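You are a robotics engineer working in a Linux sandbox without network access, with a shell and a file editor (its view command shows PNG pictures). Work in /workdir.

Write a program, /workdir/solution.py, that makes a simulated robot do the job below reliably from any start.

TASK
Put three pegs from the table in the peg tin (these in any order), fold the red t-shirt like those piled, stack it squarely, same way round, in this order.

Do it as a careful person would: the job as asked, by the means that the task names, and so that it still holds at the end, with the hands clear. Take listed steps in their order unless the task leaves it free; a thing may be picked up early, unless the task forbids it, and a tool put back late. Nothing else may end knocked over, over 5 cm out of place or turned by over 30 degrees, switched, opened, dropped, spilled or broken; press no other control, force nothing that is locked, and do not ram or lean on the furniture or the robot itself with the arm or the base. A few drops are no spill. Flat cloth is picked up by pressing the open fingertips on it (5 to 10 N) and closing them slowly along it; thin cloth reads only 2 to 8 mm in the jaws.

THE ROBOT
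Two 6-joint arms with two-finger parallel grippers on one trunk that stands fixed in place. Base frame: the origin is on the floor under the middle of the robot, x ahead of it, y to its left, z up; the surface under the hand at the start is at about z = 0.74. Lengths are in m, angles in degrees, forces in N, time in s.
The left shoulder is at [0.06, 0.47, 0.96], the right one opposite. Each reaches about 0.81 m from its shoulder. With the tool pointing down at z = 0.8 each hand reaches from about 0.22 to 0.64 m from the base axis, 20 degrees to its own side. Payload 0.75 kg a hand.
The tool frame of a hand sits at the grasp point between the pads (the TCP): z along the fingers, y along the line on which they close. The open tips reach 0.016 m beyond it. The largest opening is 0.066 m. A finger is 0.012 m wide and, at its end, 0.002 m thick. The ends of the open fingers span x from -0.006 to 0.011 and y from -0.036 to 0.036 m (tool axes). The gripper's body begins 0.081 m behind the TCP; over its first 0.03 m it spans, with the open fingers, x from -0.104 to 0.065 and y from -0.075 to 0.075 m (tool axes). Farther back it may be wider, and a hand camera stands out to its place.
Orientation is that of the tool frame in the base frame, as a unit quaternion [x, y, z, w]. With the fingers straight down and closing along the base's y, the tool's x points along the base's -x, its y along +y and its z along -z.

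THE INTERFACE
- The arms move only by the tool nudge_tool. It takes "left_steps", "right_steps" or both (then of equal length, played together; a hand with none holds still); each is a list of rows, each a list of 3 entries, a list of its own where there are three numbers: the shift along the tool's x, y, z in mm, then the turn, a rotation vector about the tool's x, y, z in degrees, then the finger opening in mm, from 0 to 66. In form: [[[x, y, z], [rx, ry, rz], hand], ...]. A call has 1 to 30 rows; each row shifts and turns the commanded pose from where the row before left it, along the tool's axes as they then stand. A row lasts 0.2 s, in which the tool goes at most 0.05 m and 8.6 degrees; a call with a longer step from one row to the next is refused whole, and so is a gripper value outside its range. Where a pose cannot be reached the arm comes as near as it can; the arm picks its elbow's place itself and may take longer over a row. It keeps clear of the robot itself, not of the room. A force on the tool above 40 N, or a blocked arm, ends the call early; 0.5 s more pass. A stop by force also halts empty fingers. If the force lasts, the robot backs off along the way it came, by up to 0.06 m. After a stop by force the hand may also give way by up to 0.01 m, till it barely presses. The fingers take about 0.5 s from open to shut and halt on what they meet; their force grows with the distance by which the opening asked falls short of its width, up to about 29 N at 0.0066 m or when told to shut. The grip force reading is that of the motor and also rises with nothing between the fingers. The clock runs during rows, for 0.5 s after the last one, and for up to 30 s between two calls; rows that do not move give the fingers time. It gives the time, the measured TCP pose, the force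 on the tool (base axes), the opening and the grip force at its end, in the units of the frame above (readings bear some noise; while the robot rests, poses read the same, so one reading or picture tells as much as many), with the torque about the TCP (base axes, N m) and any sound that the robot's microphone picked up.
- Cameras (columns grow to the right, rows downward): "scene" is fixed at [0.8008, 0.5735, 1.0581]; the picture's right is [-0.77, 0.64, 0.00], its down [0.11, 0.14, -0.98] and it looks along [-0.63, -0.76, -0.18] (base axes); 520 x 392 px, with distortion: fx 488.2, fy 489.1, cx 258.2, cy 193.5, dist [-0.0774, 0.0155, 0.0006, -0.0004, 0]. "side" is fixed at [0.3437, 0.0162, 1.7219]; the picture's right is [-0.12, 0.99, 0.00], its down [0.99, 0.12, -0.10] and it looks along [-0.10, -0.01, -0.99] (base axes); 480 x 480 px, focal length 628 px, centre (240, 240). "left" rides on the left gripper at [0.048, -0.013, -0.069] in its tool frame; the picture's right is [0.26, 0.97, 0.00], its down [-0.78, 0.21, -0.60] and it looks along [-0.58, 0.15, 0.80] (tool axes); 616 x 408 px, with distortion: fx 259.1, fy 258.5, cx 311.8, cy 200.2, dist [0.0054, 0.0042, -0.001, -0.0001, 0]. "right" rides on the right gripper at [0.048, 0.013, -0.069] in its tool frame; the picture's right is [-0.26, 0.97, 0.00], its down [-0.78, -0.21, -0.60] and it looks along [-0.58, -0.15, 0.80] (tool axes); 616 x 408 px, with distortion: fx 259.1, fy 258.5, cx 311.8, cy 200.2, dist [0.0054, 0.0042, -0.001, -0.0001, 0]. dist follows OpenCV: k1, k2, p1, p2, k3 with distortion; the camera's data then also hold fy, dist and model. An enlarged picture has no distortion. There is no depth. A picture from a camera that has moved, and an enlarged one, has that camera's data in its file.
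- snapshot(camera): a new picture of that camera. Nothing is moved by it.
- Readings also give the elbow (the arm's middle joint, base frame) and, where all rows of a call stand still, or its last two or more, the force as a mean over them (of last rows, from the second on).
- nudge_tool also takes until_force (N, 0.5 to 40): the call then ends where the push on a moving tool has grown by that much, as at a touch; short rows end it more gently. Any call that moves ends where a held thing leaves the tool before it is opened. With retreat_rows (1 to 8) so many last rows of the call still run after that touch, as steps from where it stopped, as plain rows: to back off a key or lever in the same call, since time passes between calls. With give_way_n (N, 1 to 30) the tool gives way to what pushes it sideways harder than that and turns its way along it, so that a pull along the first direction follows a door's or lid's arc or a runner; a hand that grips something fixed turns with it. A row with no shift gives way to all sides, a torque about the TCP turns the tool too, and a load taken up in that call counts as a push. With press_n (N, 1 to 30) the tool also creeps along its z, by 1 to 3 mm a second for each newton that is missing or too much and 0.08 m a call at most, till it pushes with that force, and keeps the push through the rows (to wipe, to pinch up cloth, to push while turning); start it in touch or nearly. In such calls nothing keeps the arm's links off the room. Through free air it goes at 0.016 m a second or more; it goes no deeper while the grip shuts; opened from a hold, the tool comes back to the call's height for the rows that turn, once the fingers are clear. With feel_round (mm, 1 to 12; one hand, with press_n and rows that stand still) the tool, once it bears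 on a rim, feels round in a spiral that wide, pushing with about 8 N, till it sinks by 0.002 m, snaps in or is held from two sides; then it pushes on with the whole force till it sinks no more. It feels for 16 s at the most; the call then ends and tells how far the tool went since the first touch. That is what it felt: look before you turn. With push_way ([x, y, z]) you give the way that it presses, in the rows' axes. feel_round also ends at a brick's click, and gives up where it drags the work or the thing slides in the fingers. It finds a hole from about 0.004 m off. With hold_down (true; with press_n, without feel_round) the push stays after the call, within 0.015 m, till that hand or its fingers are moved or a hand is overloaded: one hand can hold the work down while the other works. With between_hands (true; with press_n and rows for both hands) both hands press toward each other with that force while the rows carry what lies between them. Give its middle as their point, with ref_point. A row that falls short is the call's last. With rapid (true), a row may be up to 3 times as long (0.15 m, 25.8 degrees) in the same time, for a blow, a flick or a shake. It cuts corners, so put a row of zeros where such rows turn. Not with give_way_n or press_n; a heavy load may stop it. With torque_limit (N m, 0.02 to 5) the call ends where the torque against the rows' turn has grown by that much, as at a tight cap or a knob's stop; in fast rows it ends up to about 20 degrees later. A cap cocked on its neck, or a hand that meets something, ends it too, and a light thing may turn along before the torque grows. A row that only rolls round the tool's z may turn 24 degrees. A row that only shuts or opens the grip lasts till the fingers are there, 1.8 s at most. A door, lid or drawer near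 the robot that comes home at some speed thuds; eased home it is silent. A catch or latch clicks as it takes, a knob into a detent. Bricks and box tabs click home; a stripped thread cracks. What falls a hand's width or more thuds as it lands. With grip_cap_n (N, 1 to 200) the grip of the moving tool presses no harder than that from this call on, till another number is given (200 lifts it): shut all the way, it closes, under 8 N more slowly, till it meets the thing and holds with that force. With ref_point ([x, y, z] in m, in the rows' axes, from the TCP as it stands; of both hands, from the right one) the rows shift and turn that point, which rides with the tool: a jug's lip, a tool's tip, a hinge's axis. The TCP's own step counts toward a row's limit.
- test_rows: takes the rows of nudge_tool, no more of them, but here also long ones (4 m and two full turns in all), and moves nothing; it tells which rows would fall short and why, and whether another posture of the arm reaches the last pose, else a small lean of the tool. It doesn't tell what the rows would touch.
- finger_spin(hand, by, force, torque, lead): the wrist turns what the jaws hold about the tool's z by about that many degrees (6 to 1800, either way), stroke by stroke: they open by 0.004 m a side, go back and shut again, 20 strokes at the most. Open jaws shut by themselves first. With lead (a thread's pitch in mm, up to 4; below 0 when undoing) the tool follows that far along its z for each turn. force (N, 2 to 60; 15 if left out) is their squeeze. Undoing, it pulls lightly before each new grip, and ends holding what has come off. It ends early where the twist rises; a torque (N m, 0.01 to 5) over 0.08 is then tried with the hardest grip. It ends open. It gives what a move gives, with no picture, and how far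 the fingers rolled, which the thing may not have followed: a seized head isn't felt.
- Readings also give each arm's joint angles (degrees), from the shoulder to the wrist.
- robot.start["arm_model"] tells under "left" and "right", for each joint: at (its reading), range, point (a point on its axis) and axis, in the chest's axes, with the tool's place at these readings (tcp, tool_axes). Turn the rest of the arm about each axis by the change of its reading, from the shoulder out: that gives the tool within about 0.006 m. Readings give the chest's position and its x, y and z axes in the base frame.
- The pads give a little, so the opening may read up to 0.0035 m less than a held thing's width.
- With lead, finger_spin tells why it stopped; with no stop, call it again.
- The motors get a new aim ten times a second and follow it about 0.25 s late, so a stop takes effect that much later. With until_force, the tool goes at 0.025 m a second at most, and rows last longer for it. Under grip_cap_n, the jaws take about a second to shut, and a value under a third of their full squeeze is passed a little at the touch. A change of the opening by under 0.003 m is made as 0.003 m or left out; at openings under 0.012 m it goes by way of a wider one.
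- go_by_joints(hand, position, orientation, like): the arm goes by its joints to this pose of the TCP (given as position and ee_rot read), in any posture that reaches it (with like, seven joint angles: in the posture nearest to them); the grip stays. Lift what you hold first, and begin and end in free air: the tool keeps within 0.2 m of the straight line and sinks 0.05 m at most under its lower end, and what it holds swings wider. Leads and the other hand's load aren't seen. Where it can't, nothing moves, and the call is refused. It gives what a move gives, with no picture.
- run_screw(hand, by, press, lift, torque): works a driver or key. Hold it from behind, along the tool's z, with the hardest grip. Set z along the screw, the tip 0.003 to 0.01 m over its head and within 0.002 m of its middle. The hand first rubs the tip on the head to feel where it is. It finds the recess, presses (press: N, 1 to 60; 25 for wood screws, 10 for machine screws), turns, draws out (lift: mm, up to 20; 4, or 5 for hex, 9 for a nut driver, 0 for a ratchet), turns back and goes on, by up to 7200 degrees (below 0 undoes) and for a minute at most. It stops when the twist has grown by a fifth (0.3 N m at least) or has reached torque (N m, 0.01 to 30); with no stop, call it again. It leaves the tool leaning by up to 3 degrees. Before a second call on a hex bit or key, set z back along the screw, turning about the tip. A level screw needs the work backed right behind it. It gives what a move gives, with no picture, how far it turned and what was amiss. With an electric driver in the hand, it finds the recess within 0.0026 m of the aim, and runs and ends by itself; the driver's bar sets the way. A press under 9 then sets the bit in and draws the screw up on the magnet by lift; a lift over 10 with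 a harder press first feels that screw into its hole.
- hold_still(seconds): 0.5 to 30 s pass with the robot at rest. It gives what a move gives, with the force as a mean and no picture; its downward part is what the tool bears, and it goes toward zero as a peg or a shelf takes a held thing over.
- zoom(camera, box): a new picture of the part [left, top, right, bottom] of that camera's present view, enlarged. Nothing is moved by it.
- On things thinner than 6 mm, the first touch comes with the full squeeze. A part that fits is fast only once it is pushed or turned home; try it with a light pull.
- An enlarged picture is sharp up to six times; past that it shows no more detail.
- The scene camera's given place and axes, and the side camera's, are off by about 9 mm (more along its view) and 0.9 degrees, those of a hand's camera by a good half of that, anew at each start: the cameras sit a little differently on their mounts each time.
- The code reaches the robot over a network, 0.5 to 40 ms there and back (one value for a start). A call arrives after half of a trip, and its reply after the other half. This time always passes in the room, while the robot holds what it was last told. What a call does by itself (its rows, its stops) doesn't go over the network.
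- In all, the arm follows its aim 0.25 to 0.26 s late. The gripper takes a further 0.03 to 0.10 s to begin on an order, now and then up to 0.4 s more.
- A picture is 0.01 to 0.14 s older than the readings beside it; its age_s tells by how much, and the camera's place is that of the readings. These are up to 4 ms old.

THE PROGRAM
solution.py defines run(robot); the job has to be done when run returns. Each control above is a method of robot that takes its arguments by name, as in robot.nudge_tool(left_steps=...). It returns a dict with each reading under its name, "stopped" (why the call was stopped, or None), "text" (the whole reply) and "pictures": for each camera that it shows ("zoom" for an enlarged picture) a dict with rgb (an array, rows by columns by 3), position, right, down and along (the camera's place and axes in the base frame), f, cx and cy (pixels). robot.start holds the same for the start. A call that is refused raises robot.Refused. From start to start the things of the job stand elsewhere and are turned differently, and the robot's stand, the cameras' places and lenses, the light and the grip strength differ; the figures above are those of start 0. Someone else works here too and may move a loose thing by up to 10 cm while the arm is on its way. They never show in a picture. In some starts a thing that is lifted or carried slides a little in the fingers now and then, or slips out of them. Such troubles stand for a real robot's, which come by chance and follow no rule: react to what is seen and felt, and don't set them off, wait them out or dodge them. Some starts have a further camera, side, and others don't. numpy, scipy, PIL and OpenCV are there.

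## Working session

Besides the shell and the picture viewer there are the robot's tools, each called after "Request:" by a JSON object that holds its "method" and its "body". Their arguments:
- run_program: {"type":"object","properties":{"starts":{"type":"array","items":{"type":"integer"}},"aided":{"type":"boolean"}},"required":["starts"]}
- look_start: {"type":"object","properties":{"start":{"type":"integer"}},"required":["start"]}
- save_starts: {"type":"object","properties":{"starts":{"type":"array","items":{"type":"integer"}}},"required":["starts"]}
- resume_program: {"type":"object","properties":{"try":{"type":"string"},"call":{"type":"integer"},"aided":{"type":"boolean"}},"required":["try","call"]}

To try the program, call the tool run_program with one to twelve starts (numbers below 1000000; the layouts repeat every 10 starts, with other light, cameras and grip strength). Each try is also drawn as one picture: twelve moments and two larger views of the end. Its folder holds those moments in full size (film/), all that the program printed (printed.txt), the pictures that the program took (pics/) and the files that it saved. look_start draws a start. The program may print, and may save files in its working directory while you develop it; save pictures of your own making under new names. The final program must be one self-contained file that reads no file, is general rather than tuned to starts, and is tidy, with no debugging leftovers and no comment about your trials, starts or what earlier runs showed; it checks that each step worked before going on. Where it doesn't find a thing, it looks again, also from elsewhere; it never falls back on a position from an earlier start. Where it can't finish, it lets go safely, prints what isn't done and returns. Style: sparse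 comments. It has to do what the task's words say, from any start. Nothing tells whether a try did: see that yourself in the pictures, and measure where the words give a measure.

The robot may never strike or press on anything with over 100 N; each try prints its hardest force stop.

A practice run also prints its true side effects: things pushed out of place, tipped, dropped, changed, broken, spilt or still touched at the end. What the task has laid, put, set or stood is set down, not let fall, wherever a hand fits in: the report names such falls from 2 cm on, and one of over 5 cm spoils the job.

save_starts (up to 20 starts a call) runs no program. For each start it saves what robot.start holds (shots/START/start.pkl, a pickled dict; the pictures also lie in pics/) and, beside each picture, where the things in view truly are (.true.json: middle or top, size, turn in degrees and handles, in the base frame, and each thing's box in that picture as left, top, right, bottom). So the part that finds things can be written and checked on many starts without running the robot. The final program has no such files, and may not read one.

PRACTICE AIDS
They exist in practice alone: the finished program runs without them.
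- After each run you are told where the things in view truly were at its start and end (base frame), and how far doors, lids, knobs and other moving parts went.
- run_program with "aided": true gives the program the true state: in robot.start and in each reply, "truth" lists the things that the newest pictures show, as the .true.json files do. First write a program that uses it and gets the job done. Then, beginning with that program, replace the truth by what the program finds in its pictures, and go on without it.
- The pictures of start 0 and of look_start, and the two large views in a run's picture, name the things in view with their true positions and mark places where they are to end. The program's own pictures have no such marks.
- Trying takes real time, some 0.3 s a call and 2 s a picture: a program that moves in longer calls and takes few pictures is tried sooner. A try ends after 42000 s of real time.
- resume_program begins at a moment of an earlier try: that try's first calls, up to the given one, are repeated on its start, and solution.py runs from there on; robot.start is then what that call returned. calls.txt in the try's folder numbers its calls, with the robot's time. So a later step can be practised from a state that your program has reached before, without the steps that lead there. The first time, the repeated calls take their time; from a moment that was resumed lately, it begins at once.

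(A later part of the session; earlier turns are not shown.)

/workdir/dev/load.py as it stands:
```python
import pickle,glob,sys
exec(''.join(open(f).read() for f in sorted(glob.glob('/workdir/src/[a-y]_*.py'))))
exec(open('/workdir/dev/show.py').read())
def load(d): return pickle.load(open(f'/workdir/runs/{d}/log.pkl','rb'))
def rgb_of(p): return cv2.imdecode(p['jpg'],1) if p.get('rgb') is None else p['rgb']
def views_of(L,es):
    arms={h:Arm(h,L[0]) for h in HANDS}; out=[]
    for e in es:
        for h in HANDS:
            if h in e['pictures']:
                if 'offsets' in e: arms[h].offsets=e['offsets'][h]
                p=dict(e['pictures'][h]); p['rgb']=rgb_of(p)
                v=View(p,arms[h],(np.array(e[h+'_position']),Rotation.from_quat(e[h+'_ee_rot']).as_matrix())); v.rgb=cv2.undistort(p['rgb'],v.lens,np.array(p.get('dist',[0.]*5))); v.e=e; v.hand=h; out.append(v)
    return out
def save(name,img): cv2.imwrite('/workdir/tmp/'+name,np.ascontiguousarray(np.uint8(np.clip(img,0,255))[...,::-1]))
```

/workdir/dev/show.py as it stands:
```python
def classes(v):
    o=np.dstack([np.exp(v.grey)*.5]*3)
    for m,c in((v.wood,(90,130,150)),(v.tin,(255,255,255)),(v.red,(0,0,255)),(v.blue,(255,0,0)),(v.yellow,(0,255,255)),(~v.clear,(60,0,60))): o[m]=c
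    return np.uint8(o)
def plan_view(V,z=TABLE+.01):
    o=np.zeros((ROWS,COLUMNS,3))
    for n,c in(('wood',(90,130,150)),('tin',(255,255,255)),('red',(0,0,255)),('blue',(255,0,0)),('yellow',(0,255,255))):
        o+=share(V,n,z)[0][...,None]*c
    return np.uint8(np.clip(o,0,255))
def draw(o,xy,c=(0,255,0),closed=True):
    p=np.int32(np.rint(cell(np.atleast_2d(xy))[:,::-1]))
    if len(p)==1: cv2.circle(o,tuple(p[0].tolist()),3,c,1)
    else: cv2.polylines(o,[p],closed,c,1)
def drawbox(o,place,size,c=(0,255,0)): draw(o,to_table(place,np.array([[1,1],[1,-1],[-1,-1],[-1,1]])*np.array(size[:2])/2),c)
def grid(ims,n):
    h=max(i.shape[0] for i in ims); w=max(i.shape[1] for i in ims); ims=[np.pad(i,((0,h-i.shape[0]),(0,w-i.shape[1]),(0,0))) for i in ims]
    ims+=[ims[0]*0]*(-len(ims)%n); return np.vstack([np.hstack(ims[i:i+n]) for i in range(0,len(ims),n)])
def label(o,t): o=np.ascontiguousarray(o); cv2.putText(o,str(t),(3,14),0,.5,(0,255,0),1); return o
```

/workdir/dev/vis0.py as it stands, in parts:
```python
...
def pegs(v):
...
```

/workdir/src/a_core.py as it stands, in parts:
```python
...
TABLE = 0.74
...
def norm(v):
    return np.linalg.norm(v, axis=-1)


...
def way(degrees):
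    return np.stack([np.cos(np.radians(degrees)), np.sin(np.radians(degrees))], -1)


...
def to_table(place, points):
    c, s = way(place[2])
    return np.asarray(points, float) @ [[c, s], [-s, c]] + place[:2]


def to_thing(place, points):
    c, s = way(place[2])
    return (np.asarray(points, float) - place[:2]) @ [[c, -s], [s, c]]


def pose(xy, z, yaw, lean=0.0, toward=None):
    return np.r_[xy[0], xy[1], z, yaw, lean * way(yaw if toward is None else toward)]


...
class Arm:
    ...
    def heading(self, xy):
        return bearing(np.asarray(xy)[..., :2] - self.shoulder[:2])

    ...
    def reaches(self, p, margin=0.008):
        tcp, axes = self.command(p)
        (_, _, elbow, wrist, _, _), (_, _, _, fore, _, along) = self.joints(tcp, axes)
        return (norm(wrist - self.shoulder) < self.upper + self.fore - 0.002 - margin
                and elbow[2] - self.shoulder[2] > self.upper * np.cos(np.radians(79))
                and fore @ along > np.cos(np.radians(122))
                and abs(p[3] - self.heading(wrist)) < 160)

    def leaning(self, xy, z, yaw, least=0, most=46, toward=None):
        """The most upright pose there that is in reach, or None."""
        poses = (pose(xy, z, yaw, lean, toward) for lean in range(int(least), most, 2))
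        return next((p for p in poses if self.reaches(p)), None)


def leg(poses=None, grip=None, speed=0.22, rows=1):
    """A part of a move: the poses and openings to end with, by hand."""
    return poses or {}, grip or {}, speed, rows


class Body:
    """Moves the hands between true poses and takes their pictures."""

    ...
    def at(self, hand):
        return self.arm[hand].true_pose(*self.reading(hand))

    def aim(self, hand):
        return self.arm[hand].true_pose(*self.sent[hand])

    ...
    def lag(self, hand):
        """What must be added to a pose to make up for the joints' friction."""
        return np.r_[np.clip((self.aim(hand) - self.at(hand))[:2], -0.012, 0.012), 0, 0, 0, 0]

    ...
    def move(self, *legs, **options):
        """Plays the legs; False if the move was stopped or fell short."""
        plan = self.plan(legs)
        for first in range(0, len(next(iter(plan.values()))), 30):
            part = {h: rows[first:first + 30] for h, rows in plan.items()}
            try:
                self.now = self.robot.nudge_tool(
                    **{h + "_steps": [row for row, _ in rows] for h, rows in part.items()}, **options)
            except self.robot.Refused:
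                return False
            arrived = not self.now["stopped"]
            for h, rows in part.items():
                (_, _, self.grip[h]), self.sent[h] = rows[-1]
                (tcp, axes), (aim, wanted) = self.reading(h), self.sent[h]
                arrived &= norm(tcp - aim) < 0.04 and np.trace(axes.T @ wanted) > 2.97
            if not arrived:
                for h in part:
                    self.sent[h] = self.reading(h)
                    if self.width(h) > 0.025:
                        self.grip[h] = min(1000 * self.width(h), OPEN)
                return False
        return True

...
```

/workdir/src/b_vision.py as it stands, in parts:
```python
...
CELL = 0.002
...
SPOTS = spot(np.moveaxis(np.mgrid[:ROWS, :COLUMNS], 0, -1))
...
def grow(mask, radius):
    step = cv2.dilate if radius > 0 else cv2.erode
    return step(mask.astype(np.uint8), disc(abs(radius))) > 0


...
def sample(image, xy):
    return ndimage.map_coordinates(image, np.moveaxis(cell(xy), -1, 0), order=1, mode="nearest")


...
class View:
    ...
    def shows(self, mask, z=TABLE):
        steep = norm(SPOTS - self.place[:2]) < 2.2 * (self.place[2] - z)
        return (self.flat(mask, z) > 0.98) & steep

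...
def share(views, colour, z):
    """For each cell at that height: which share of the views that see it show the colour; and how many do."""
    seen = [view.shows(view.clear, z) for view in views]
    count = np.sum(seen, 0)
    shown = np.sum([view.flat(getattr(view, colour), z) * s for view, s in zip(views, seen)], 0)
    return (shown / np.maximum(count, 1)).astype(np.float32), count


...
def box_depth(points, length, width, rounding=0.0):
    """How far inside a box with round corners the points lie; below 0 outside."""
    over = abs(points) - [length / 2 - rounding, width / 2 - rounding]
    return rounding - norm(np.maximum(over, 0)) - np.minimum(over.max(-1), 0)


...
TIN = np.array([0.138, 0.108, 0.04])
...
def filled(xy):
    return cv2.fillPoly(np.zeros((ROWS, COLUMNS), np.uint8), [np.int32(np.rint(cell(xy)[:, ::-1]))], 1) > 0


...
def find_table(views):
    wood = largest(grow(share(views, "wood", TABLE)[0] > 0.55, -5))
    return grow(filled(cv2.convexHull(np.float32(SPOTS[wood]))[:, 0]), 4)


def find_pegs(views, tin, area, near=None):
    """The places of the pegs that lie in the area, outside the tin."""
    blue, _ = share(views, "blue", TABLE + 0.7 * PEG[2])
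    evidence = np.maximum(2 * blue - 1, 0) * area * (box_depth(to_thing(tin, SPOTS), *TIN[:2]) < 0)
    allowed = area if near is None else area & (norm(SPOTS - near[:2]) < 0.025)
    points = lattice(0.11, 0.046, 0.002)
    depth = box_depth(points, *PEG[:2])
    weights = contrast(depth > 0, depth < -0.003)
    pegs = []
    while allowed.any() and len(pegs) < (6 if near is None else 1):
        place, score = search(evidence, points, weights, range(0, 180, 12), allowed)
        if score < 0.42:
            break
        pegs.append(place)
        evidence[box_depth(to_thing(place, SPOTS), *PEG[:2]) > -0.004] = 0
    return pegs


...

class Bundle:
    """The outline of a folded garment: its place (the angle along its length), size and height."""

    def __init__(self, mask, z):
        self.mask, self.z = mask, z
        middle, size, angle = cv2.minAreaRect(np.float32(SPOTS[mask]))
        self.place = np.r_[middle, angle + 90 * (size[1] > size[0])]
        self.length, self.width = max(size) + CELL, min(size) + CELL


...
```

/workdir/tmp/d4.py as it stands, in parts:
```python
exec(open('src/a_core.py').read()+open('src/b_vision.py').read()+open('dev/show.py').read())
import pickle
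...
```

```bash
cd /workdir; cat > tmp/e2.py <<'E'
exec(open('/workdir/dev/load.py').read())
ims=[]
for s in (1,3):
    L=load(f'008_start{s}')
    V=views_of(L,[e for e in L if e.get('tag')=='heap'])
    save(f'heap{s}.png',grid([cv2.resize(v.rgb,None,fx=.7,fy=.7) for v in V],3))
    t=[t for t in L[0]['truth'] if 'red' in t['name']][0]
    for z in (0.745,0.765,0.79):
        o=plan_view(V,z)[...,::-1].copy()
        for c in t['own_corners']: draw(o,np.array(c[:2]))
        draw(o,np.array(t['neck'][:2]),(0,255,255))
        ims.append(label(cv2.resize(o[130:390,40:300],None,fx=1.6,fy=1.6),z))
save('a.png',grid(ims,3))
E
python tmp/e2.py
```

```text
Traceback (most recent call last):
  File "/workdir/tmp/e2.py", line 5, in <module>
    V=views_of(L,[e for e in L if e.get('tag')=='heap'])
  File "<string>", line 13, in views_of
KeyError: 'left_position'
```

View /workdir/tmp/heap1.png

```text
The path /workdir/tmp/heap1.png does not exist. Please provide a valid path.
```

View /workdir/tmp/a.png

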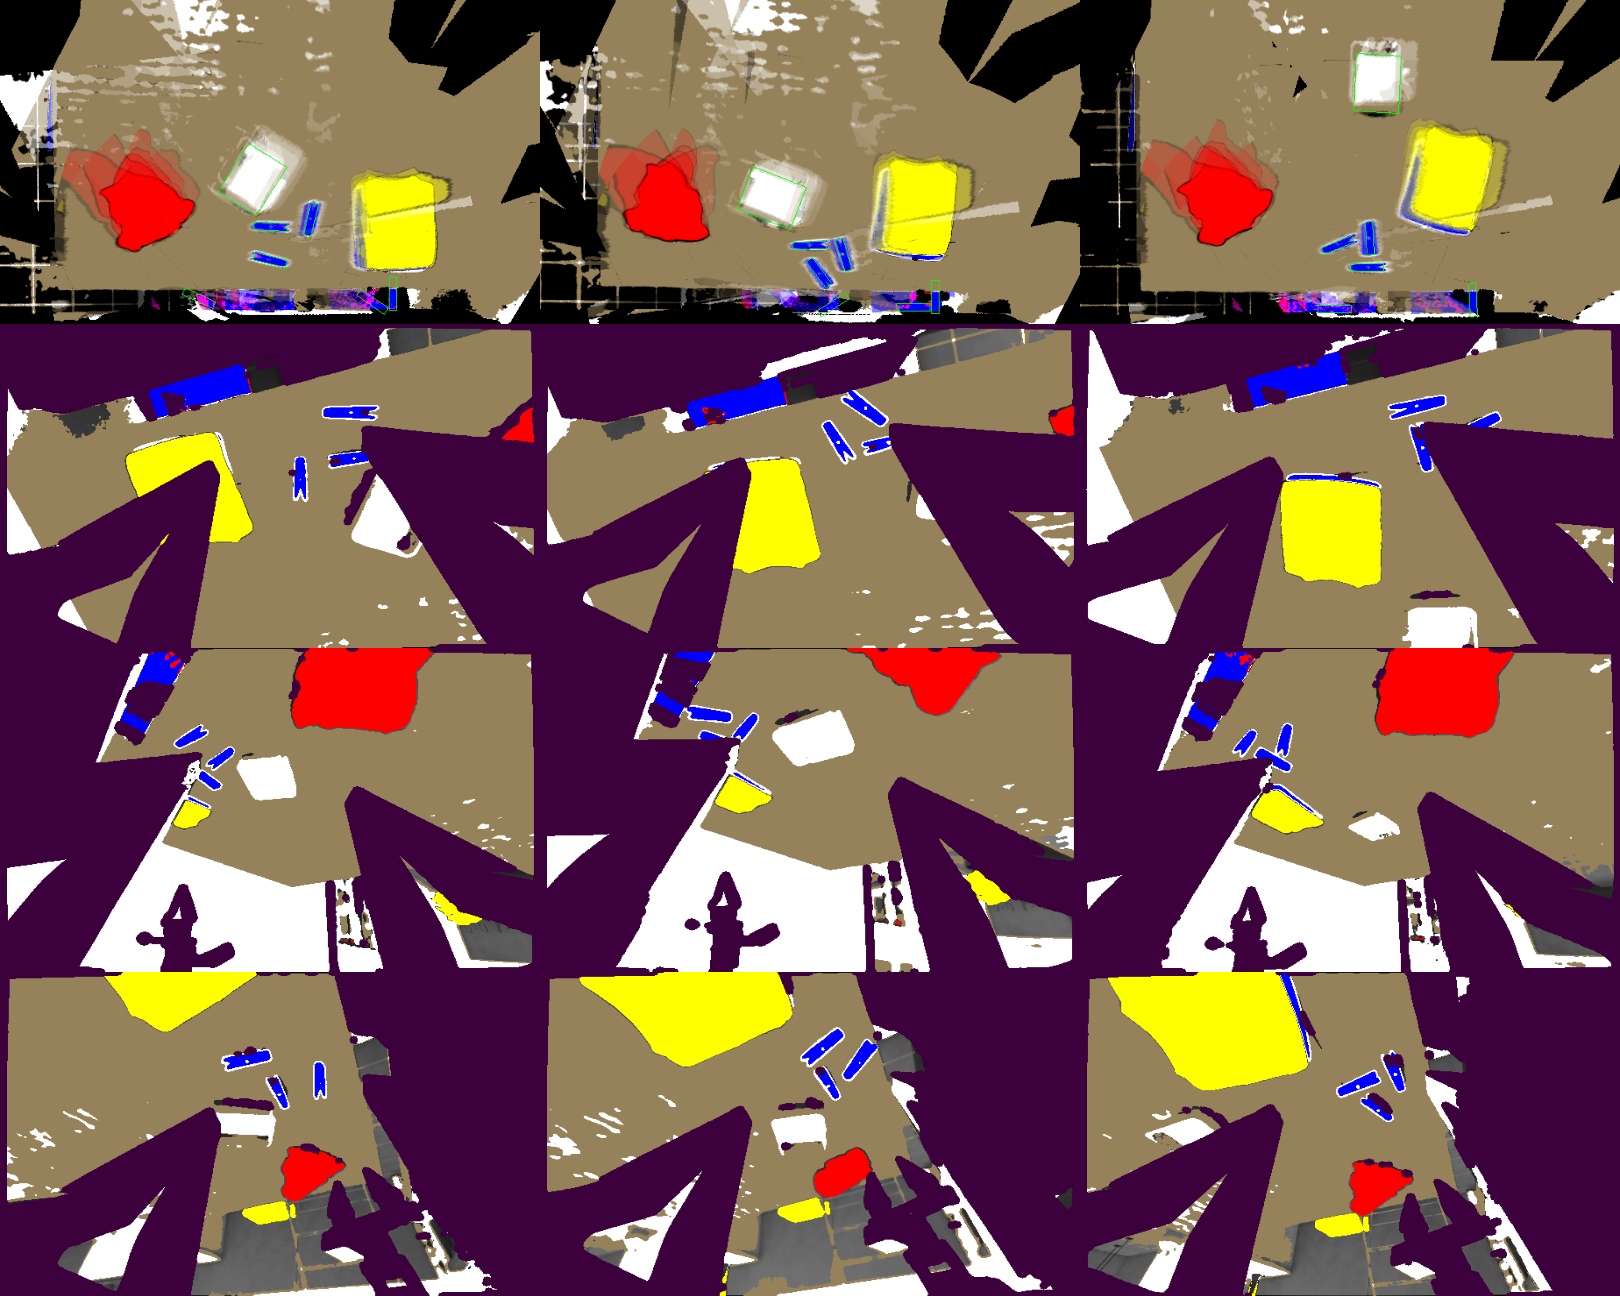

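```bash
cd /workdir; python - <<'E'
s=open('dev/load.py').read()
s=s.replace("def load(d): return pickle.load(open(f'/workdir/runs/{d}/log.pkl','rb'))","""def load(d):
    L=pickle.load(open(f'/workdir/runs/{d}/log.pkl','rb')); last={}
    for e in L:
        last.update({k:v for k,v in e.items() if k.startswith(('left_','right_')) or k=='t'})
        for k,v in last.items(): e.setdefault(k,v)
    return L""")
open('dev/load.py','w').write(s)
E
python tmp/e2.py
```

```text
(no output)
```

View /workdir/tmp/heap1.png

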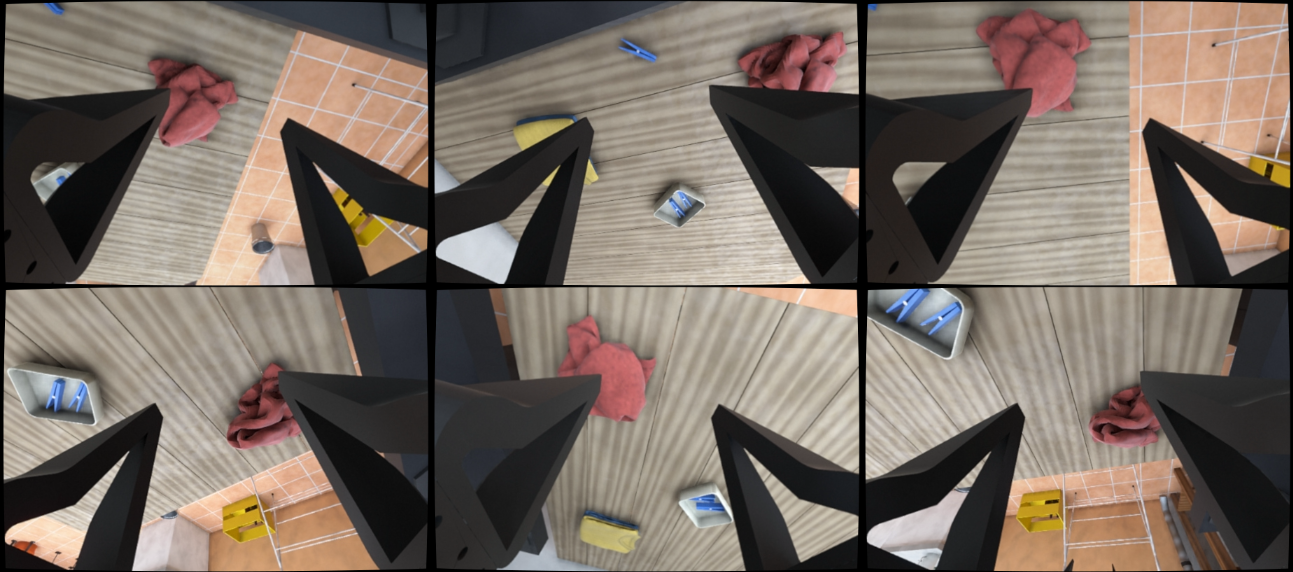

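View /workdir/tmp/a.png

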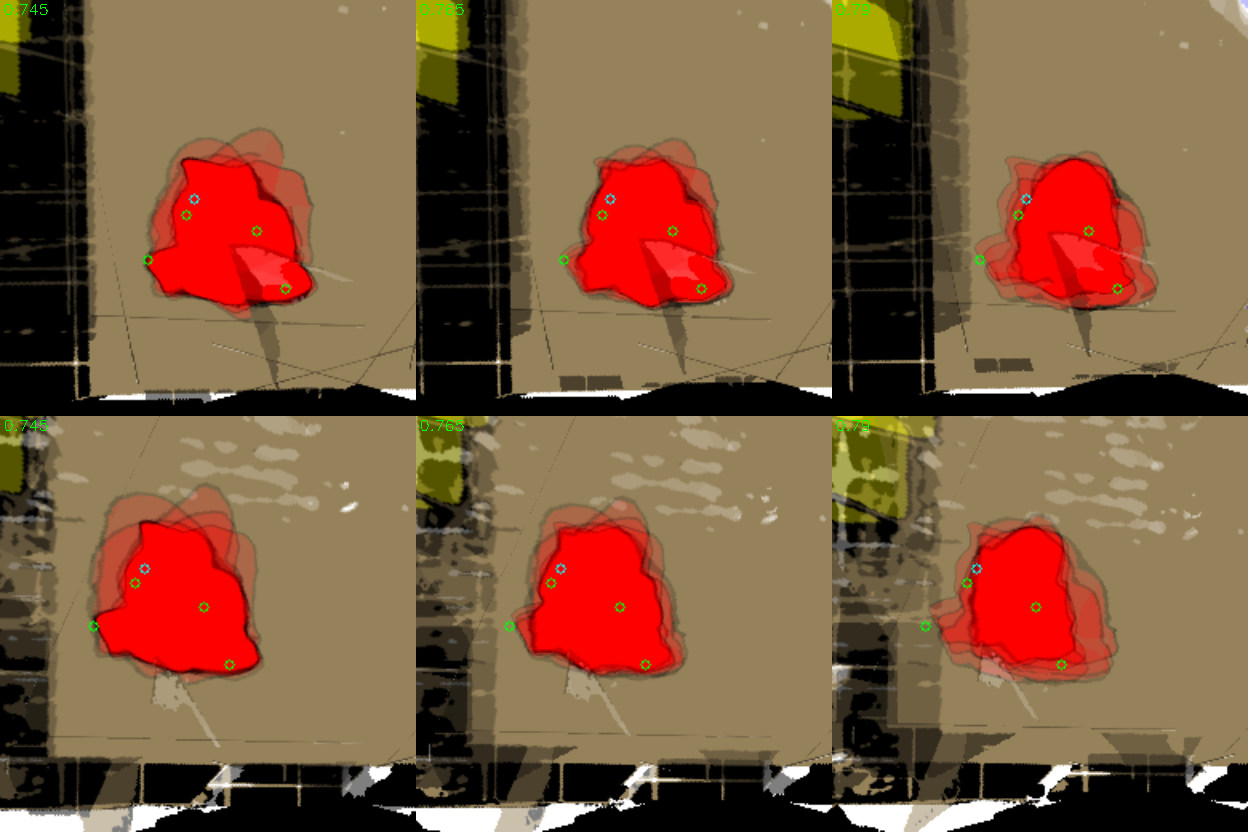

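```bash
cd /workdir; sed -n '/^def run\|^def experiment/,$p' runs/007_start1/solution.py | head -70; python - <<'E'
exec(open('/workdir/dev/load.py').read())
import os
ims=[]
for d in sorted(glob.glob('runs/007_*')):
    f=sorted(glob.glob(d+'/pics/*_side.png'))[-1]
    im=cv2.imread(f)[...,::-1]
    ims.append(label(cv2.resize(np.rot90(im,2)[0:340,20:420],None,fx=.95,fy=.95),d[-7:]))
save('a.png',grid(ims,4))
E
```

```text
def run(robot):
    b=Bot(robot)
    S=IDS[round(float(robot.start['pictures']['scene']['position'][0]),4)]
    #      rgrasp yaw shake lay depth nclose
    V={1:(0,35,0,0,8,3),2:(1,35,0,0,12,3),4:(0,60,0,0,12,5),9:(1,60,1,0,8,5),
       11:(0,35,1,0,12,3),12:(0,35,0,1,8,3),14:(1,35,0,1,12,3),19:(0,60,1,1,12,5),
       21:(2,35,0,0,12,4),22:(2,35,0,2,12,4),24:(0,35,0,2,16,4),29:(1,60,0,2,5,4)}[S]
    rg,yaw,shake,lay,depth,ncl=V; say(V)
    T=thing(robot.start,'red t-shirt')[0]
    oc=np.array(T['own_corners']); c=np.array(T['centre'])
    ax=(oc[1]-oc[0])[:2]; ax/=np.linalg.norm(ax); ex=np.array([ax[1],-ax[0]])
    def loc(a,e): return np.r_[oc[0][:2]+a*ax+e*ex,0.74]
    def inward(p,d): 
        v=(c-p)[:2]; return np.r_[p[:2]+d*v/np.linalg.norm(v),0.74]
    G={'left':inward(oc[1],.012),'right':[inward(loc(-.036,.013),.02),loc(-.018,-.003),loc(-.012,-.018)][rg]}
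    Rg={h:radial(h,G[h]+[0,0,.0],10) for h in G}
    op=45
    up=lambda h,d: G[h]+[0,0,.016]-d*Rg[h].apply([0,0,1])
    b.path([{h:(up(h,.1),Rg[h],op) for h in G}],'above')
    if S==1:
        for h in H:
            for yw,tl in ((0,0),(90,0),(60,20),(80,30)):
              sg=1 if h=='right' else -1
              for x in (.26,.24,.22,.2,.18):
                p=np.array([x,-sg*.1,.755]); R=pose(sg*yw,tl)
                rows=[[(b.R[h].inv().apply(p+[0.05,0,.12]-b.p[h])*1000).tolist(),np.degrees((b.R[h].inv()*R).as_rotvec()).tolist(),30],[(R.inv().apply([-.05,0,-.12])*1000).tolist(),[0,0,0],30]]
                o=robot.test_rows(**{h+'_steps':rows}); b.n+=1
                say(h,yw,tl,x,o['text'][:300].replace('\n',' | '))
        say({k:v for k,v in o.items() if k not in('text','truth')})
    dz=lambda h,d: up(h,0)-[0,0,d*.001]
    b.path([{h:(up(h,.01),Rg[h],op) for h in G},{h:(dz(h,depth-2),None,None) for h in G},{h:(dz(h,depth-1),None,None) for h in G},{h:(dz(h,depth),None,0) for h in G}|{'n':ncl},{'n':1}],'pinch')
    for h in G: shot(b,h,'pinched')
    y0=0.08; w=.155
    def both(x,z,t=0,w=w,**k): 
        return {h:((x,y0+sg*w,z),radial(h,(x,y0+sg*w,z),t,-sg*(yaw if x<.55 else min(yaw,38))),None) for h,sg in(('left',1),('right',-1))}|k
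    b.path([{h:(b.p[h]+[0,0,.08],None,None) for h in G},both(.42,1.0,20,.13),both(.44,1.2,30,.155),{'n':2}],'lift')
    peek(b,'lift')
    if shake:
        b.path([both(.44,1.12,30,step=.14),both(.44,1.24,30,step=.14),both(.44,1.12,30,step=.14),both(.44,1.22,30,step=.14),{'n':2}],'shake',rapid=True)
        peek(b,'shake')
    if lay==0:
        b.path([both(.66,1.19,40),{'n':2}],'out'); peek(b,'out')
        b.path([both(.66,1.1,40),both(.58,.97,30),both(.44,.85,20),both(.33,.79,15),both(.27,.768,15)],'lay')
    elif lay==1:
        b.path([both(.62,1.18,40,step=.1,rot=20),both(.6,1.05,40,step=.14,rot=20),both(.52,.93,30,step=.14,rot=20),both(.42,.84,20,step=.14,rot=20),both(.33,.79,15,rot=20),both(.27,.768,15)],'lay',rapid=True)
    else:
        b.path([both(.66,1.19,40),both(.68,1.05,40),both(.68,.9,30),both(.6,.82,20),both(.33,.79,15),both(.27,.768,15)],'lay')
    peek(b,'lay')
    b.path([{h:(None,None,40) for h in G},{h:(b.p[h]+[0,0,.06],None,None) for h in G},{'left':((.33,.25,1.05),pose(-20,-20),66),'right':((.33,-.15,1.05),pose(20,-20),66)}],'away')
    peek(b,'away'); shot(b,'left','away'); shot(b,'right','away')
    b.path([{'left':((.35,.45,1.05),pose(-90,10),66),'right':((.35,-.3,1.05),pose(90,10),66)}],'away2')
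    peek(b,'away2'); shot(b,'left','away2'); shot(b,'right','away2')
    dump()
```

View /workdir/tmp/a.png

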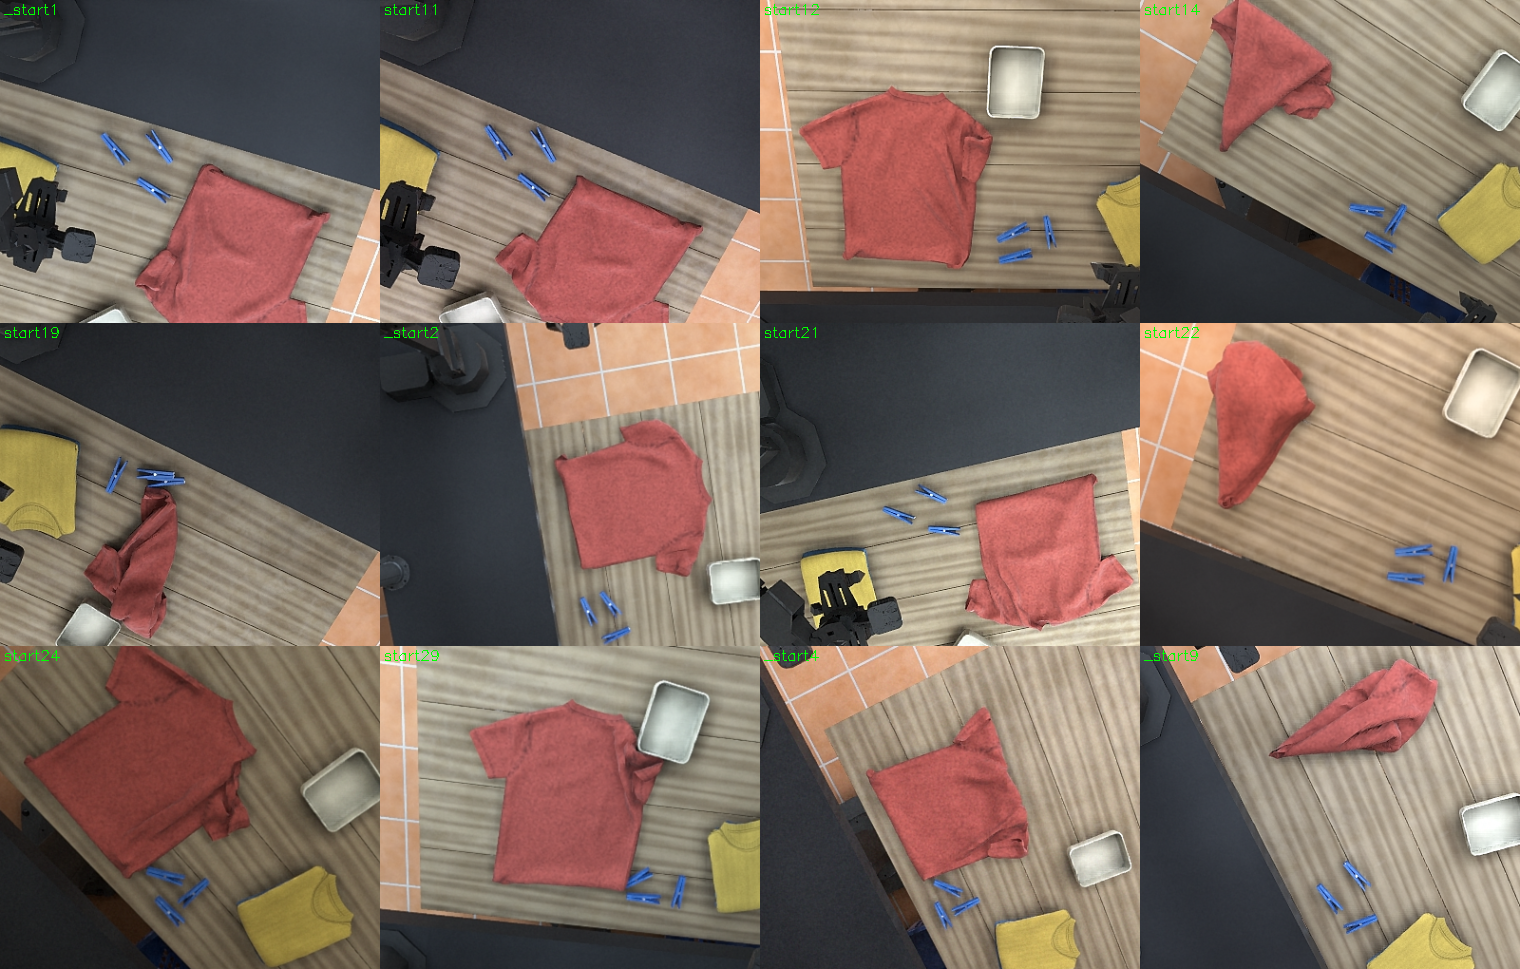

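```bash
cd /workdir; grep -n -A2 "pick_peg\|peg_grip" runs/008_start1/log.txt | grep -v "^--" | grep -v "  l \[" | cut -c1-200 | sed -n 14,50p; python - <<'E'
exec(open('/workdir/dev/load.py').read())
for s in range(10):
    S=pickle.load(open(f'shots/{s}/start.pkl','rb'))
    import json
    T={}
    for f in glob.glob(f'shots/{s}/*.true.json')+glob.glob(f'shots/{s}/pics/*.true.json'):
        j=json.load(open(f)); j=j if isinstance(j,list) else j.get('things',j)
        for t in j:
            if 'centre' in t: T[(t['name'],tuple(t['centre']))]=t
    print(s,[(k[1][:2],t.get('yaw')) for k,t in T.items() if k[0]=='peg'],[(k[1][:2],t.get('yaw')) for k,t in T.items() if 'yellow' in k[0]])
E
```

```text
39-     r [0.258, -0.258, 0.771] [56.0, 8.0, 12.0] e [2.0, 0.0, -1.0] F [2.7, 0.6, -4.6] w 14.8
40-#31 place_peg<stow_pegs rows 12 t 52.1 real 177  
46:#35 peg_grip<pick_peg right hand would fall short: row 4 (row 4: the arm would meet the robot's body; short by 0.038 m and 0.0 degrees; no clear posture reaches the last po
47:#36 peg_grip<pick_peg right hand would fall short: row 4 (row 4: the arm would meet the robot's body; short by 0.01 m and 0.0 degrees; no clear posture reaches the last pos
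48:#38 pick_peg<stow_pegs rows 12 t 59.9 real 202  
50-     r [0.232, -0.165, 0.8] [52.0, 0.0, -0.0] e [4.0, 3.0, 6.0] F [0.8, 1.2, 1.1] w 65.9
51:#40 pick_peg<stow_pegs rows 5 t 61.0 real 207  
52-     r [0.23, -0.169, 0.744] [55.0, 0.0, -0.0] e [4.0, 4.0, 37.0] F [0.4, 1.1, 1.8] w 38.2
53:#41 pick_peg<stow_pegs rows 2 t 61.9 real 210  
54-     r [0.23, -0.169, 0.748] [55.0, 0.0, -0.0] e [3.0, 2.0, 33.0] F [1.1, 2.7, -1.6] w 38.2
55-#42 look_at<seek_tin rows 11 t 65.0 real 219  
61:#48 peg_grip<pick_peg right hand would fall short: row 3 (row 3: the arm would meet the robot's body; short by 0.021 m and 0.0 degrees; no clear posture reaches the last po
62:#49 peg_grip<pick_peg right hand would fall short: row 3 (row 3: the arm would meet the robot's body; short by 0.01 m and 0.0 degrees; no clear posture reaches the last pos
63:#51 pick_peg<stow_pegs rows 9 t 70.3 real 239  
65-     r [0.233, -0.165, 0.8] [53.0, 0.0, -0.0] e [6.0, 4.0, 39.0] F [0.6, 0.4, 1.4] w 65.9
66:#53 pick_peg<stow_pegs rows 5 t 72.0 real 244  
67-     r [0.227, -0.17, 0.744] [52.0, 0.0, -0.0] e [7.0, 2.0, 38.0] F [0.5, 0.4, 2.2] w 38.6
68:#54 pick_peg<stow_pegs rows 2 t 72.9 real 247  
69-     r [0.227, -0.17, 0.748] [52.0, 0.0, -0.0] e [6.0, 0.0, 34.0] F [2.0, 0.8, -1.6] w 38.6
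70-#55 look_at<seek_tin rows 12 t 76.0 real 254  
76:#61 peg_grip<pick_peg right hand would fall short: row 3 (row 3: the arm would meet the robot's body; short by 0.021 m and 0.0 degrees; no clear posture reaches the last po
77:#62 peg_grip<pick_peg right hand would fall short: row 3 (row 3: the arm would meet the robot's body; short by 0.01 m and 0.0 degrees; no clear posture reaches the last pos
78:#64 pick_peg<stow_pegs rows 9 t 81.2 real 272  
80-     r [0.233, -0.165, 0.8] [53.0, 0.0, -0.0] e [4.0, 2.0, 38.0] F [0.9, 0.3, 1.7] w 65.9
81:#66 pick_peg<stow_pegs rows 5 t 82.9 real 277  
82-     r [0.229, -0.168, 0.744] [53.0, 0.0, -0.0] e [6.0, 1.0, 39.0] F [0.0, 0.7, 2.3] w 38.2
83:#67 pick_peg<stow_pegs rows 2 t 83.8 real 279  
84-     r [0.229, -0.168, 0.748] [53.0, 0.0, -0.0] e [5.0, -0.0, 35.0] F [1.2, 0.2, 0.7] w 38.2
85-#68 look_at<seek_tin rows 11 t 86.8 real 286  
91:#74 peg_grip<pick_peg right hand would fall short: row 3 (row 3: the arm would meet the robot's body; short by 0.02 m and 0.0 degrees; no clear posture reaches the last pos
92:#75 peg_grip<pick_peg right hand would fall short: row 3 (row 3: the arm would meet the robot's body; short by 0.01 m and 0.0 degrees; no clear posture reaches the last pos
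93:#77 pick_peg<stow_pegs rows 9 t 92.2 real 304  
95-     r [0.233, -0.165, 0.8] [53.0, 0.0, -0.0] e [5.0, -1.0, 39.0] F [0.6, 0.8, 1.6] w 65.9
96:#79 pick_peg<stow_pegs rows 5 t 93.9 real 309 FAILED None 
97-     r [0.229, -0.165, 0.744] [52.0, 0.0, -0.0] e [7.0, 2.0, 39.0] F [0.6, 1.1, 0.9] w 38.2
98:#80 pick_peg<stow_pegs rows 3 t 94.8 real 311  
99-     r [0.229, -0.165, 0.748] [52.0, 0.0, -0.0] e [2.0, 0.0, 12.0] F [1.3, 0.3, 2.3] w 38.2
0 [((0.299, -0.151), 75.0), ((0.39, -0.256), -13.0), ((0.368, -0.158), -94.0)] [((0.38, -0.444), -89.0)]
1 [((0.227, -0.165), -128.0), ((0.265, -0.265), 54.0), ((0.33, -0.16), 71.0)] [((0.427, -0.459), -95.0)]
2 [((0.258, -0.195), -74.0), ((0.321, -0.187), -62.0), ((0.326, -0.266), -165.0)] [((0.374, -0.487), -63.0)]
3 [((0.31, -0.234), 17.0), ((0.259, -0.169), -142.0), ((0.325, -0.15), -87.0)] [((0.42, -0.393), -95.0)]
4 [((0.351, -0.191), -176.0), ((0.332, -0.124), -69.0), ((0.277, -0.194), -89.0)] [((0.49, -0.375), -103.0)]
5 [((0.357, -0.278), 179.0), ((0.34, -0.179), -92.0), ((0.278, -0.142), 158.0)] [((0.403, -0.425), -77.0)]
6 [((0.325, -0.361), -162.0), ((0.327, -0.242), 58.0), ((0.392, -0.249), -69.0)] [((0.462, -0.544), -81.0)]
7 [((0.293, -0.2), 14.0), ((0.236, -0.09), -97.0), ((0.222, -0.21), 102.0)] [((0.37, -0.381), -79.0)]
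8 [((0.274, -0.14), -104.0), ((0.351, -0.148), -81.0), ((0.321, -0.228), 4.0)] [((0.466, -0.4), -72.0)]
9 [((0.327, -0.089), -74.0), ((0.291, -0.192), 178.0), ((0.262, -0.116), -90.0)] [((0.383, -0.341), -74.0)]
```

```bash
cd /workdir; python - <<'E'
exec(open('/workdir/dev/load.py').read())
L=load('008_start1')
for n in (36,37,38,40,41):
    e=L[n]; print(n,e['call'],{k:v for k,v in e.items() if not k.startswith(('left','right','chest')) and k not in('pictures','truth','kw','offsets','text')}); print(e['text'][:700]); print(e['right_joint angles'] if 'right_joint angles' in e else '')
print(L[0]['arm_model']['right'])
E
```

```text
36 test_rows {'stopped': None, 'n': 36, 'call': 'test_rows', 'who': 'note<peg_grip', 't': 56.7}
right hand would fall short: row 4 (row 4: the arm would meet the robot's body; short by 0.01 m and 0.0 degrees; no clear posture reaches the last pose from here; it does with the tool turned by [-12.0, 9.0, 0.0] degrees about the base axes)
[25.4, 62.4, 0.0, 37.6, -9.5, 47.4, 15.5]
37 test_rows {'stopped': None, 'every row is in reach': '', 'n': 37, 'call': 'test_rows', 'who': 'note<peg_grip', 't': 56.7}
every row is in reach
[25.4, 62.4, 0.0, 37.6, -9.5, 47.4, 15.5]
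38 nudge_tool {'stopped': None, 't': 59.9, 'n': 38, 'call': 'nudge_tool', 'who': 'note<pick_peg'}
t: 59.9
left_position: [0.4597, 0.1619, 1.0536]
left_ee_rot: [0.458, 0.889, 0.009, 0.014]
left_force: [1.7, -1.4, 1.4]
left_ft_torque: [0.04, 0.03, 0.04]
left_gripper_width: 0.0659
left_finger_force: 0.0
left_joint angles: [38.1, 31.6, 0.0, 45.2, -1.4, 101.9, -16.8]
left_elbow: [0.223, 0.342, 1.1841]
right_position: [0.2381, -0.1666, 0.8216]
right_ee_rot: [-0.435, 0.901, -0.012, 0.001]
right_force: [0.8, 1.2, 1.1]
right_ft_torque: [-0.05, -0.01, 0.0]
right_gripper_width: 0.0659
right_finger_force: 0.1
right_joint angles: [60.3, 16.1, 0.0, 118.4, -1.7, 46.2, 9.9]
right_elbow: [0.13, -0.348, 1.2319]
left joints allow a turn about the tool's z of: [150.0, -190.0]
right joints allow a turn about
[60.3, 16.1, 0.0, 118.4, -1.7, 46.2, 9.9]
40 nudge_tool {'stopped': None, 't': 61.0, 'n': 40, 'call': 'nudge_tool', 'who': 'note<pick_peg'}
t: 61.0
left_position: [0.4597, 0.1619, 1.0536]
left_ee_rot: [0.458, 0.889, 0.009, 0.014]
left_force: [1.4, -1.0, 0.8]
left_ft_torque: [0.0, 0.07, 0.04]
left_gripper_width: 0.0659
left_finger_force: 0.1
left_joint angles: [38.1, 31.6, 0.0, 45.2, -1.4, 101.9, -16.8]
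left_elbow: [0.223, 0.342, 1.1841]
right_position: [0.2359, -0.1687, 0.7973]
right_ee_rot: [-0.448, 0.894, -0.009, 0.001]
right_force: [0.4, 1.1, 1.8]
right_ft_torque: [-0.07, 0.0, -0.04]
right_gripper_width: 0.0382
right_finger_force: 0.0
right_joint angles: [60.3, 19.2, 0.0, 120.0, -1.4, 41.4, 8.0]
right_elbow: [0.1367, -0.3362, 1.2241]
right hand out of reach, approached as far as the arm can: row 2 (row 2: the arm would meet t
[60.3, 19.2, 0.0, 120.0, -1.4, 41.4, 8.0]
41 nudge_tool {'stopped': None, 't': 61.9, 'n': 41, 'call': 'nudge_tool', 'who': 'note<pick_peg'}
t: 61.9
left_position: [0.4597, 0.1619, 1.0536]
left_ee_rot: [0.458, 0.889, 0.009, 0.014]
left_force: [1.4, -1.5, 1.7]
left_ft_torque: [0.03, 0.04, 0.05]
left_gripper_width: 0.0659
left_finger_force: 0.1
left_joint angles: [38.1, 31.5, 0.0, 45.2, -1.4, 101.9, -16.8]
left_elbow: [0.223, 0.342, 1.1841]
right_position: [0.2352, -0.1703, 0.7968]
right_ee_rot: [-0.449, 0.894, -0.012, -0.004]
right_force: [1.1, 2.7, -1.6]
right_ft_torque: [0.06, -0.05, -0.01]
right_gripper_width: 0.0382
right_finger_force: 0.0
right_joint angles: [60.3, 19.2, 0.0, 120.0, -1.4, 41.9, 7.9]
right_elbow: [0.1369, -0.3349, 1.2239]
right joints allow a turn about the tool's z of: [160.0, -180.0]
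chest position: [-0.0001
[60.3, 19.2, 0.0, 120.0, -1.4, 41.9, 7.9]
{'at': [33.45, 4.5, 0.0, 93.89, 0.02, 82.88, 33.32], 'range': [[-175.0, 175.0], [-104.0, 70.0], [0.0, 0.0], [2.0, 178.0], [-175.0, 175.0], [-105.0, 126.0], [-175.0, 175.0]], 'point': [[0.06, -0.47, -0.048], [0.06, -0.47, 0.0], [0.06, -0.47, 0.0], [0.1292, -0.4243, 0.2944], [0.2942, -0.3152, 0.2652], [0.3768, -0.2607, 0.2506], [0.3748, -0.262, 0.1459]], 'axis': [[0.0, 0.0, 1.0], [-0.5512, 0.8344, 0.0], [0.0, 0.0, 0.0], [-0.5512, 0.8344, 0.0], [0.8254, 0.5453, -0.1459], [-0.5512, 0.8344, 0.0004], [-0.0188, -0.0119, -0.9998]], 'slides': [False, False, False, False, False, False, False], 'tcp': [0.3731, -0.2631, 0.0509], 'tool_axes': [[-0.9998, -0.0014, 0.018], [-0.0016, 0.9999, -0.0119], [-0.018, -0.0119, -0.9998]]}
```

```bash
cd /workdir; python - <<'E'
s=open('src/a_core.py').read()
s=s.replace('''        """What must be added to a pose to make up for the joints' friction."""
        return np.r_[np.clip((self.aim(hand) - self.at(hand))[:2], -0.012, 0.012), 0, 0, 0, 0]''','''        """What must be added to a pose to make up for the joints' friction, going on as last moved."""
        return np.r_[np.clip((self.aim(hand) - self.at(hand))[:3], -0.025, 0.025), 0, 0, 0]''')
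s=s.replace('''            arrived = not self.now["stopped"]
''','''            arrived = not self.now["stopped"] and "out of reach" not in self.now["text"]
''').replace("norm(tcp - aim) < 0.04 and","norm(tcp - aim) < 0.06 and")
s=s.replace('''        poses = (pose(xy, z, yaw, lean, toward) for lean in range(int(least), most, 2))
        return next((p for p in poses if self.reaches(p)), None)
''','''        poses = (pose(xy, z, yaw, lean, toward) for lean in range(int(least), most, 2))
        return next((p for p in poses if self.reaches(p)), None)

    def stretched(self, p):
        """The pose, leant away from the shoulder as far as is needed to reach it."""
        for lean in range(0, 90, 2):
            leant = p + np.r_[0, 0, 0, 0, lean * way(self.heading(p))]
            if self.reaches(leant):
                return leant
        return p
''')
open('src/a_core.py','w').write(s)

s=open('src/b_vision.py').read()
s=s.replace('''    return grow(filled(cv2.convexHull(np.float32(SPOTS[wood]))[:, 0]), 4)''','''    return grow(filled(cv2.convexHull(np.float32(SPOTS[wood]))[:, 0]), 4) & (SPOTS[..., 0] > 0.17)''')
s=s.replace('''    allowed = area if near is None else area & (norm(SPOTS - near[:2]) < 0.025)
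''','''    wood = np.maximum(share(views, "wood", TABLE)[0], blue)
    allowed = area if near is None else area & (norm(SPOTS - near[:2]) < 0.025)
''').replace('''        pegs.append(place)
        evidence[''','''        if near is not None or sample(wood, to_table(place, points[depth < -0.008])).mean() > 0.55:
            pegs.append(place)
        evidence[''')
s=s.replace('''class Bundle:''','''def tin_stays(views, tin):
    """False if a view shows bare table where the tin is taken to be."""
    depth = box_depth(to_thing(tin, SPOTS), *TIN[:2], 0.012)
    bare = [(view.shows(view.wood & view.clear, z) & (depth > margin)).sum()
            for view in views for z, margin in ((TABLE, 0.012), (TABLE + TIN[2], 0.006))]
    return max(bare) * CELL ** 2 < 0.0005


class Bundle:''')
open('src/b_vision.py','w').write(s)
E
cat > tmp/e3.py <<'E'
exec(open('/workdir/dev/load.py').read())
ims=[]
for s in (1,3):
    L=load(f'008_start{s}')
    tin=None
    for e in L:
        for t in e.get('truth') or []:
            if t['name']=='peg tin' and 'centre' in t: tin=np.r_[t['centre'][:2],t['yaw']]
        if e['call']=='snapshot' and e['n']>12 and e['n']<60 and ('left' in e['pictures'] or 'right' in e['pictures']):
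            v=views_of(L,[e])[0]
            def bare(tin):
                depth = box_depth(to_thing(tin, SPOTS), *TIN[:2], 0.012)
                return max((v.shows(v.wood & v.clear, z) & (depth > m)).sum()*4 for z,m in ((TABLE,.012),(TABLE+.04,.006)))
            print(s,e['n'],e['who'][5:],v.hand,bare(tin),[int(bare(tin+np.r_[.025*way(a),0])) for a in (0,90,180,270)])
            if s==3 and e['n'] in (22,31,33,35,49,53): ims+=[cv2.resize(v.rgb,None,fx=.6,fy=.6),cv2.resize(classes(v)[...,::-1],None,fx=.6,fy=.6)]
save('a.png',grid(ims,4))
E
python tmp/e3.py
```

```text
1 14 survey left 2128 [1036, 3752, 2816, 1020]
1 15 survey right 3888 [6432, 6696, 3012, 2660]
1 18 pick_peg right 0 [0, 0, 0, 0]
1 22 place_peg left 360 [1672, 1808, 2004, 764]
1 28 pick_peg right 0 [0, 0, 0, 0]
1 32 place_peg left 224 [944, 1680, 1964, 976]
1 39 pick_peg right 0 [0, 0, 0, 0]
1 43 look_at left 324 [1840, 1760, 2064, 2704]
1 44 look_at right 1360 [4936, 3300, 380, 2216]
1 46 count_pegs left 0 [0, 0, 360, 952]
1 47 count_pegs right 1528 [2068, 912, 2380, 2656]
1 52 pick_peg right 0 [0, 0, 0, 0]
1 56 look_at left 228 [1812, 1484, 1832, 2676]
1 57 look_at right 920 [4560, 2968, 408, 2260]
1 59 count_pegs left 0 [0, 0, 484, 1160]
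3 14 survey left 1268 [3200, 1296, 64, 1048]
3 15 survey right 828 [0, 1732, 3804, 220]
3 18 pick_peg right 3904 [1520, 3916, 5012, 3912]
3 22 place_peg left 492 [936, 2244, 1796, 972]
3 27 pick_peg right 1544 [632, 2684, 3592, 1468]
3 31 place_peg left 384 [912, 2096, 1024, 340]
3 33 place_peg left 592 [1348, 2240, 1600, 152]
3 35 place_peg left 332 [660, 2036, 1060, 304]
3 38 look_at left 128 [1728, 1944, 1284, 1204]
3 39 look_at right 336 [1948, 1924, 1388, 808]
3 41 count_pegs left 8 [0, 12, 152, 348]
3 42 count_pegs right 0 [1032, 0, 632, 1056]
3 45 pick_peg right 2056 [3144, 3544, 2512, 1632]
3 49 place_peg left 100 [1092, 1736, 864, 232]
3 51 place_peg left 112 [716, 1868, 1588, 1104]
3 53 place_peg left 96 [896, 1896, 1556, 968]
3 57 look_at left 96 [1744, 1808, 1392, 1212]
3 58 look_at right 260 [1872, 1876, 1896, 708]
```

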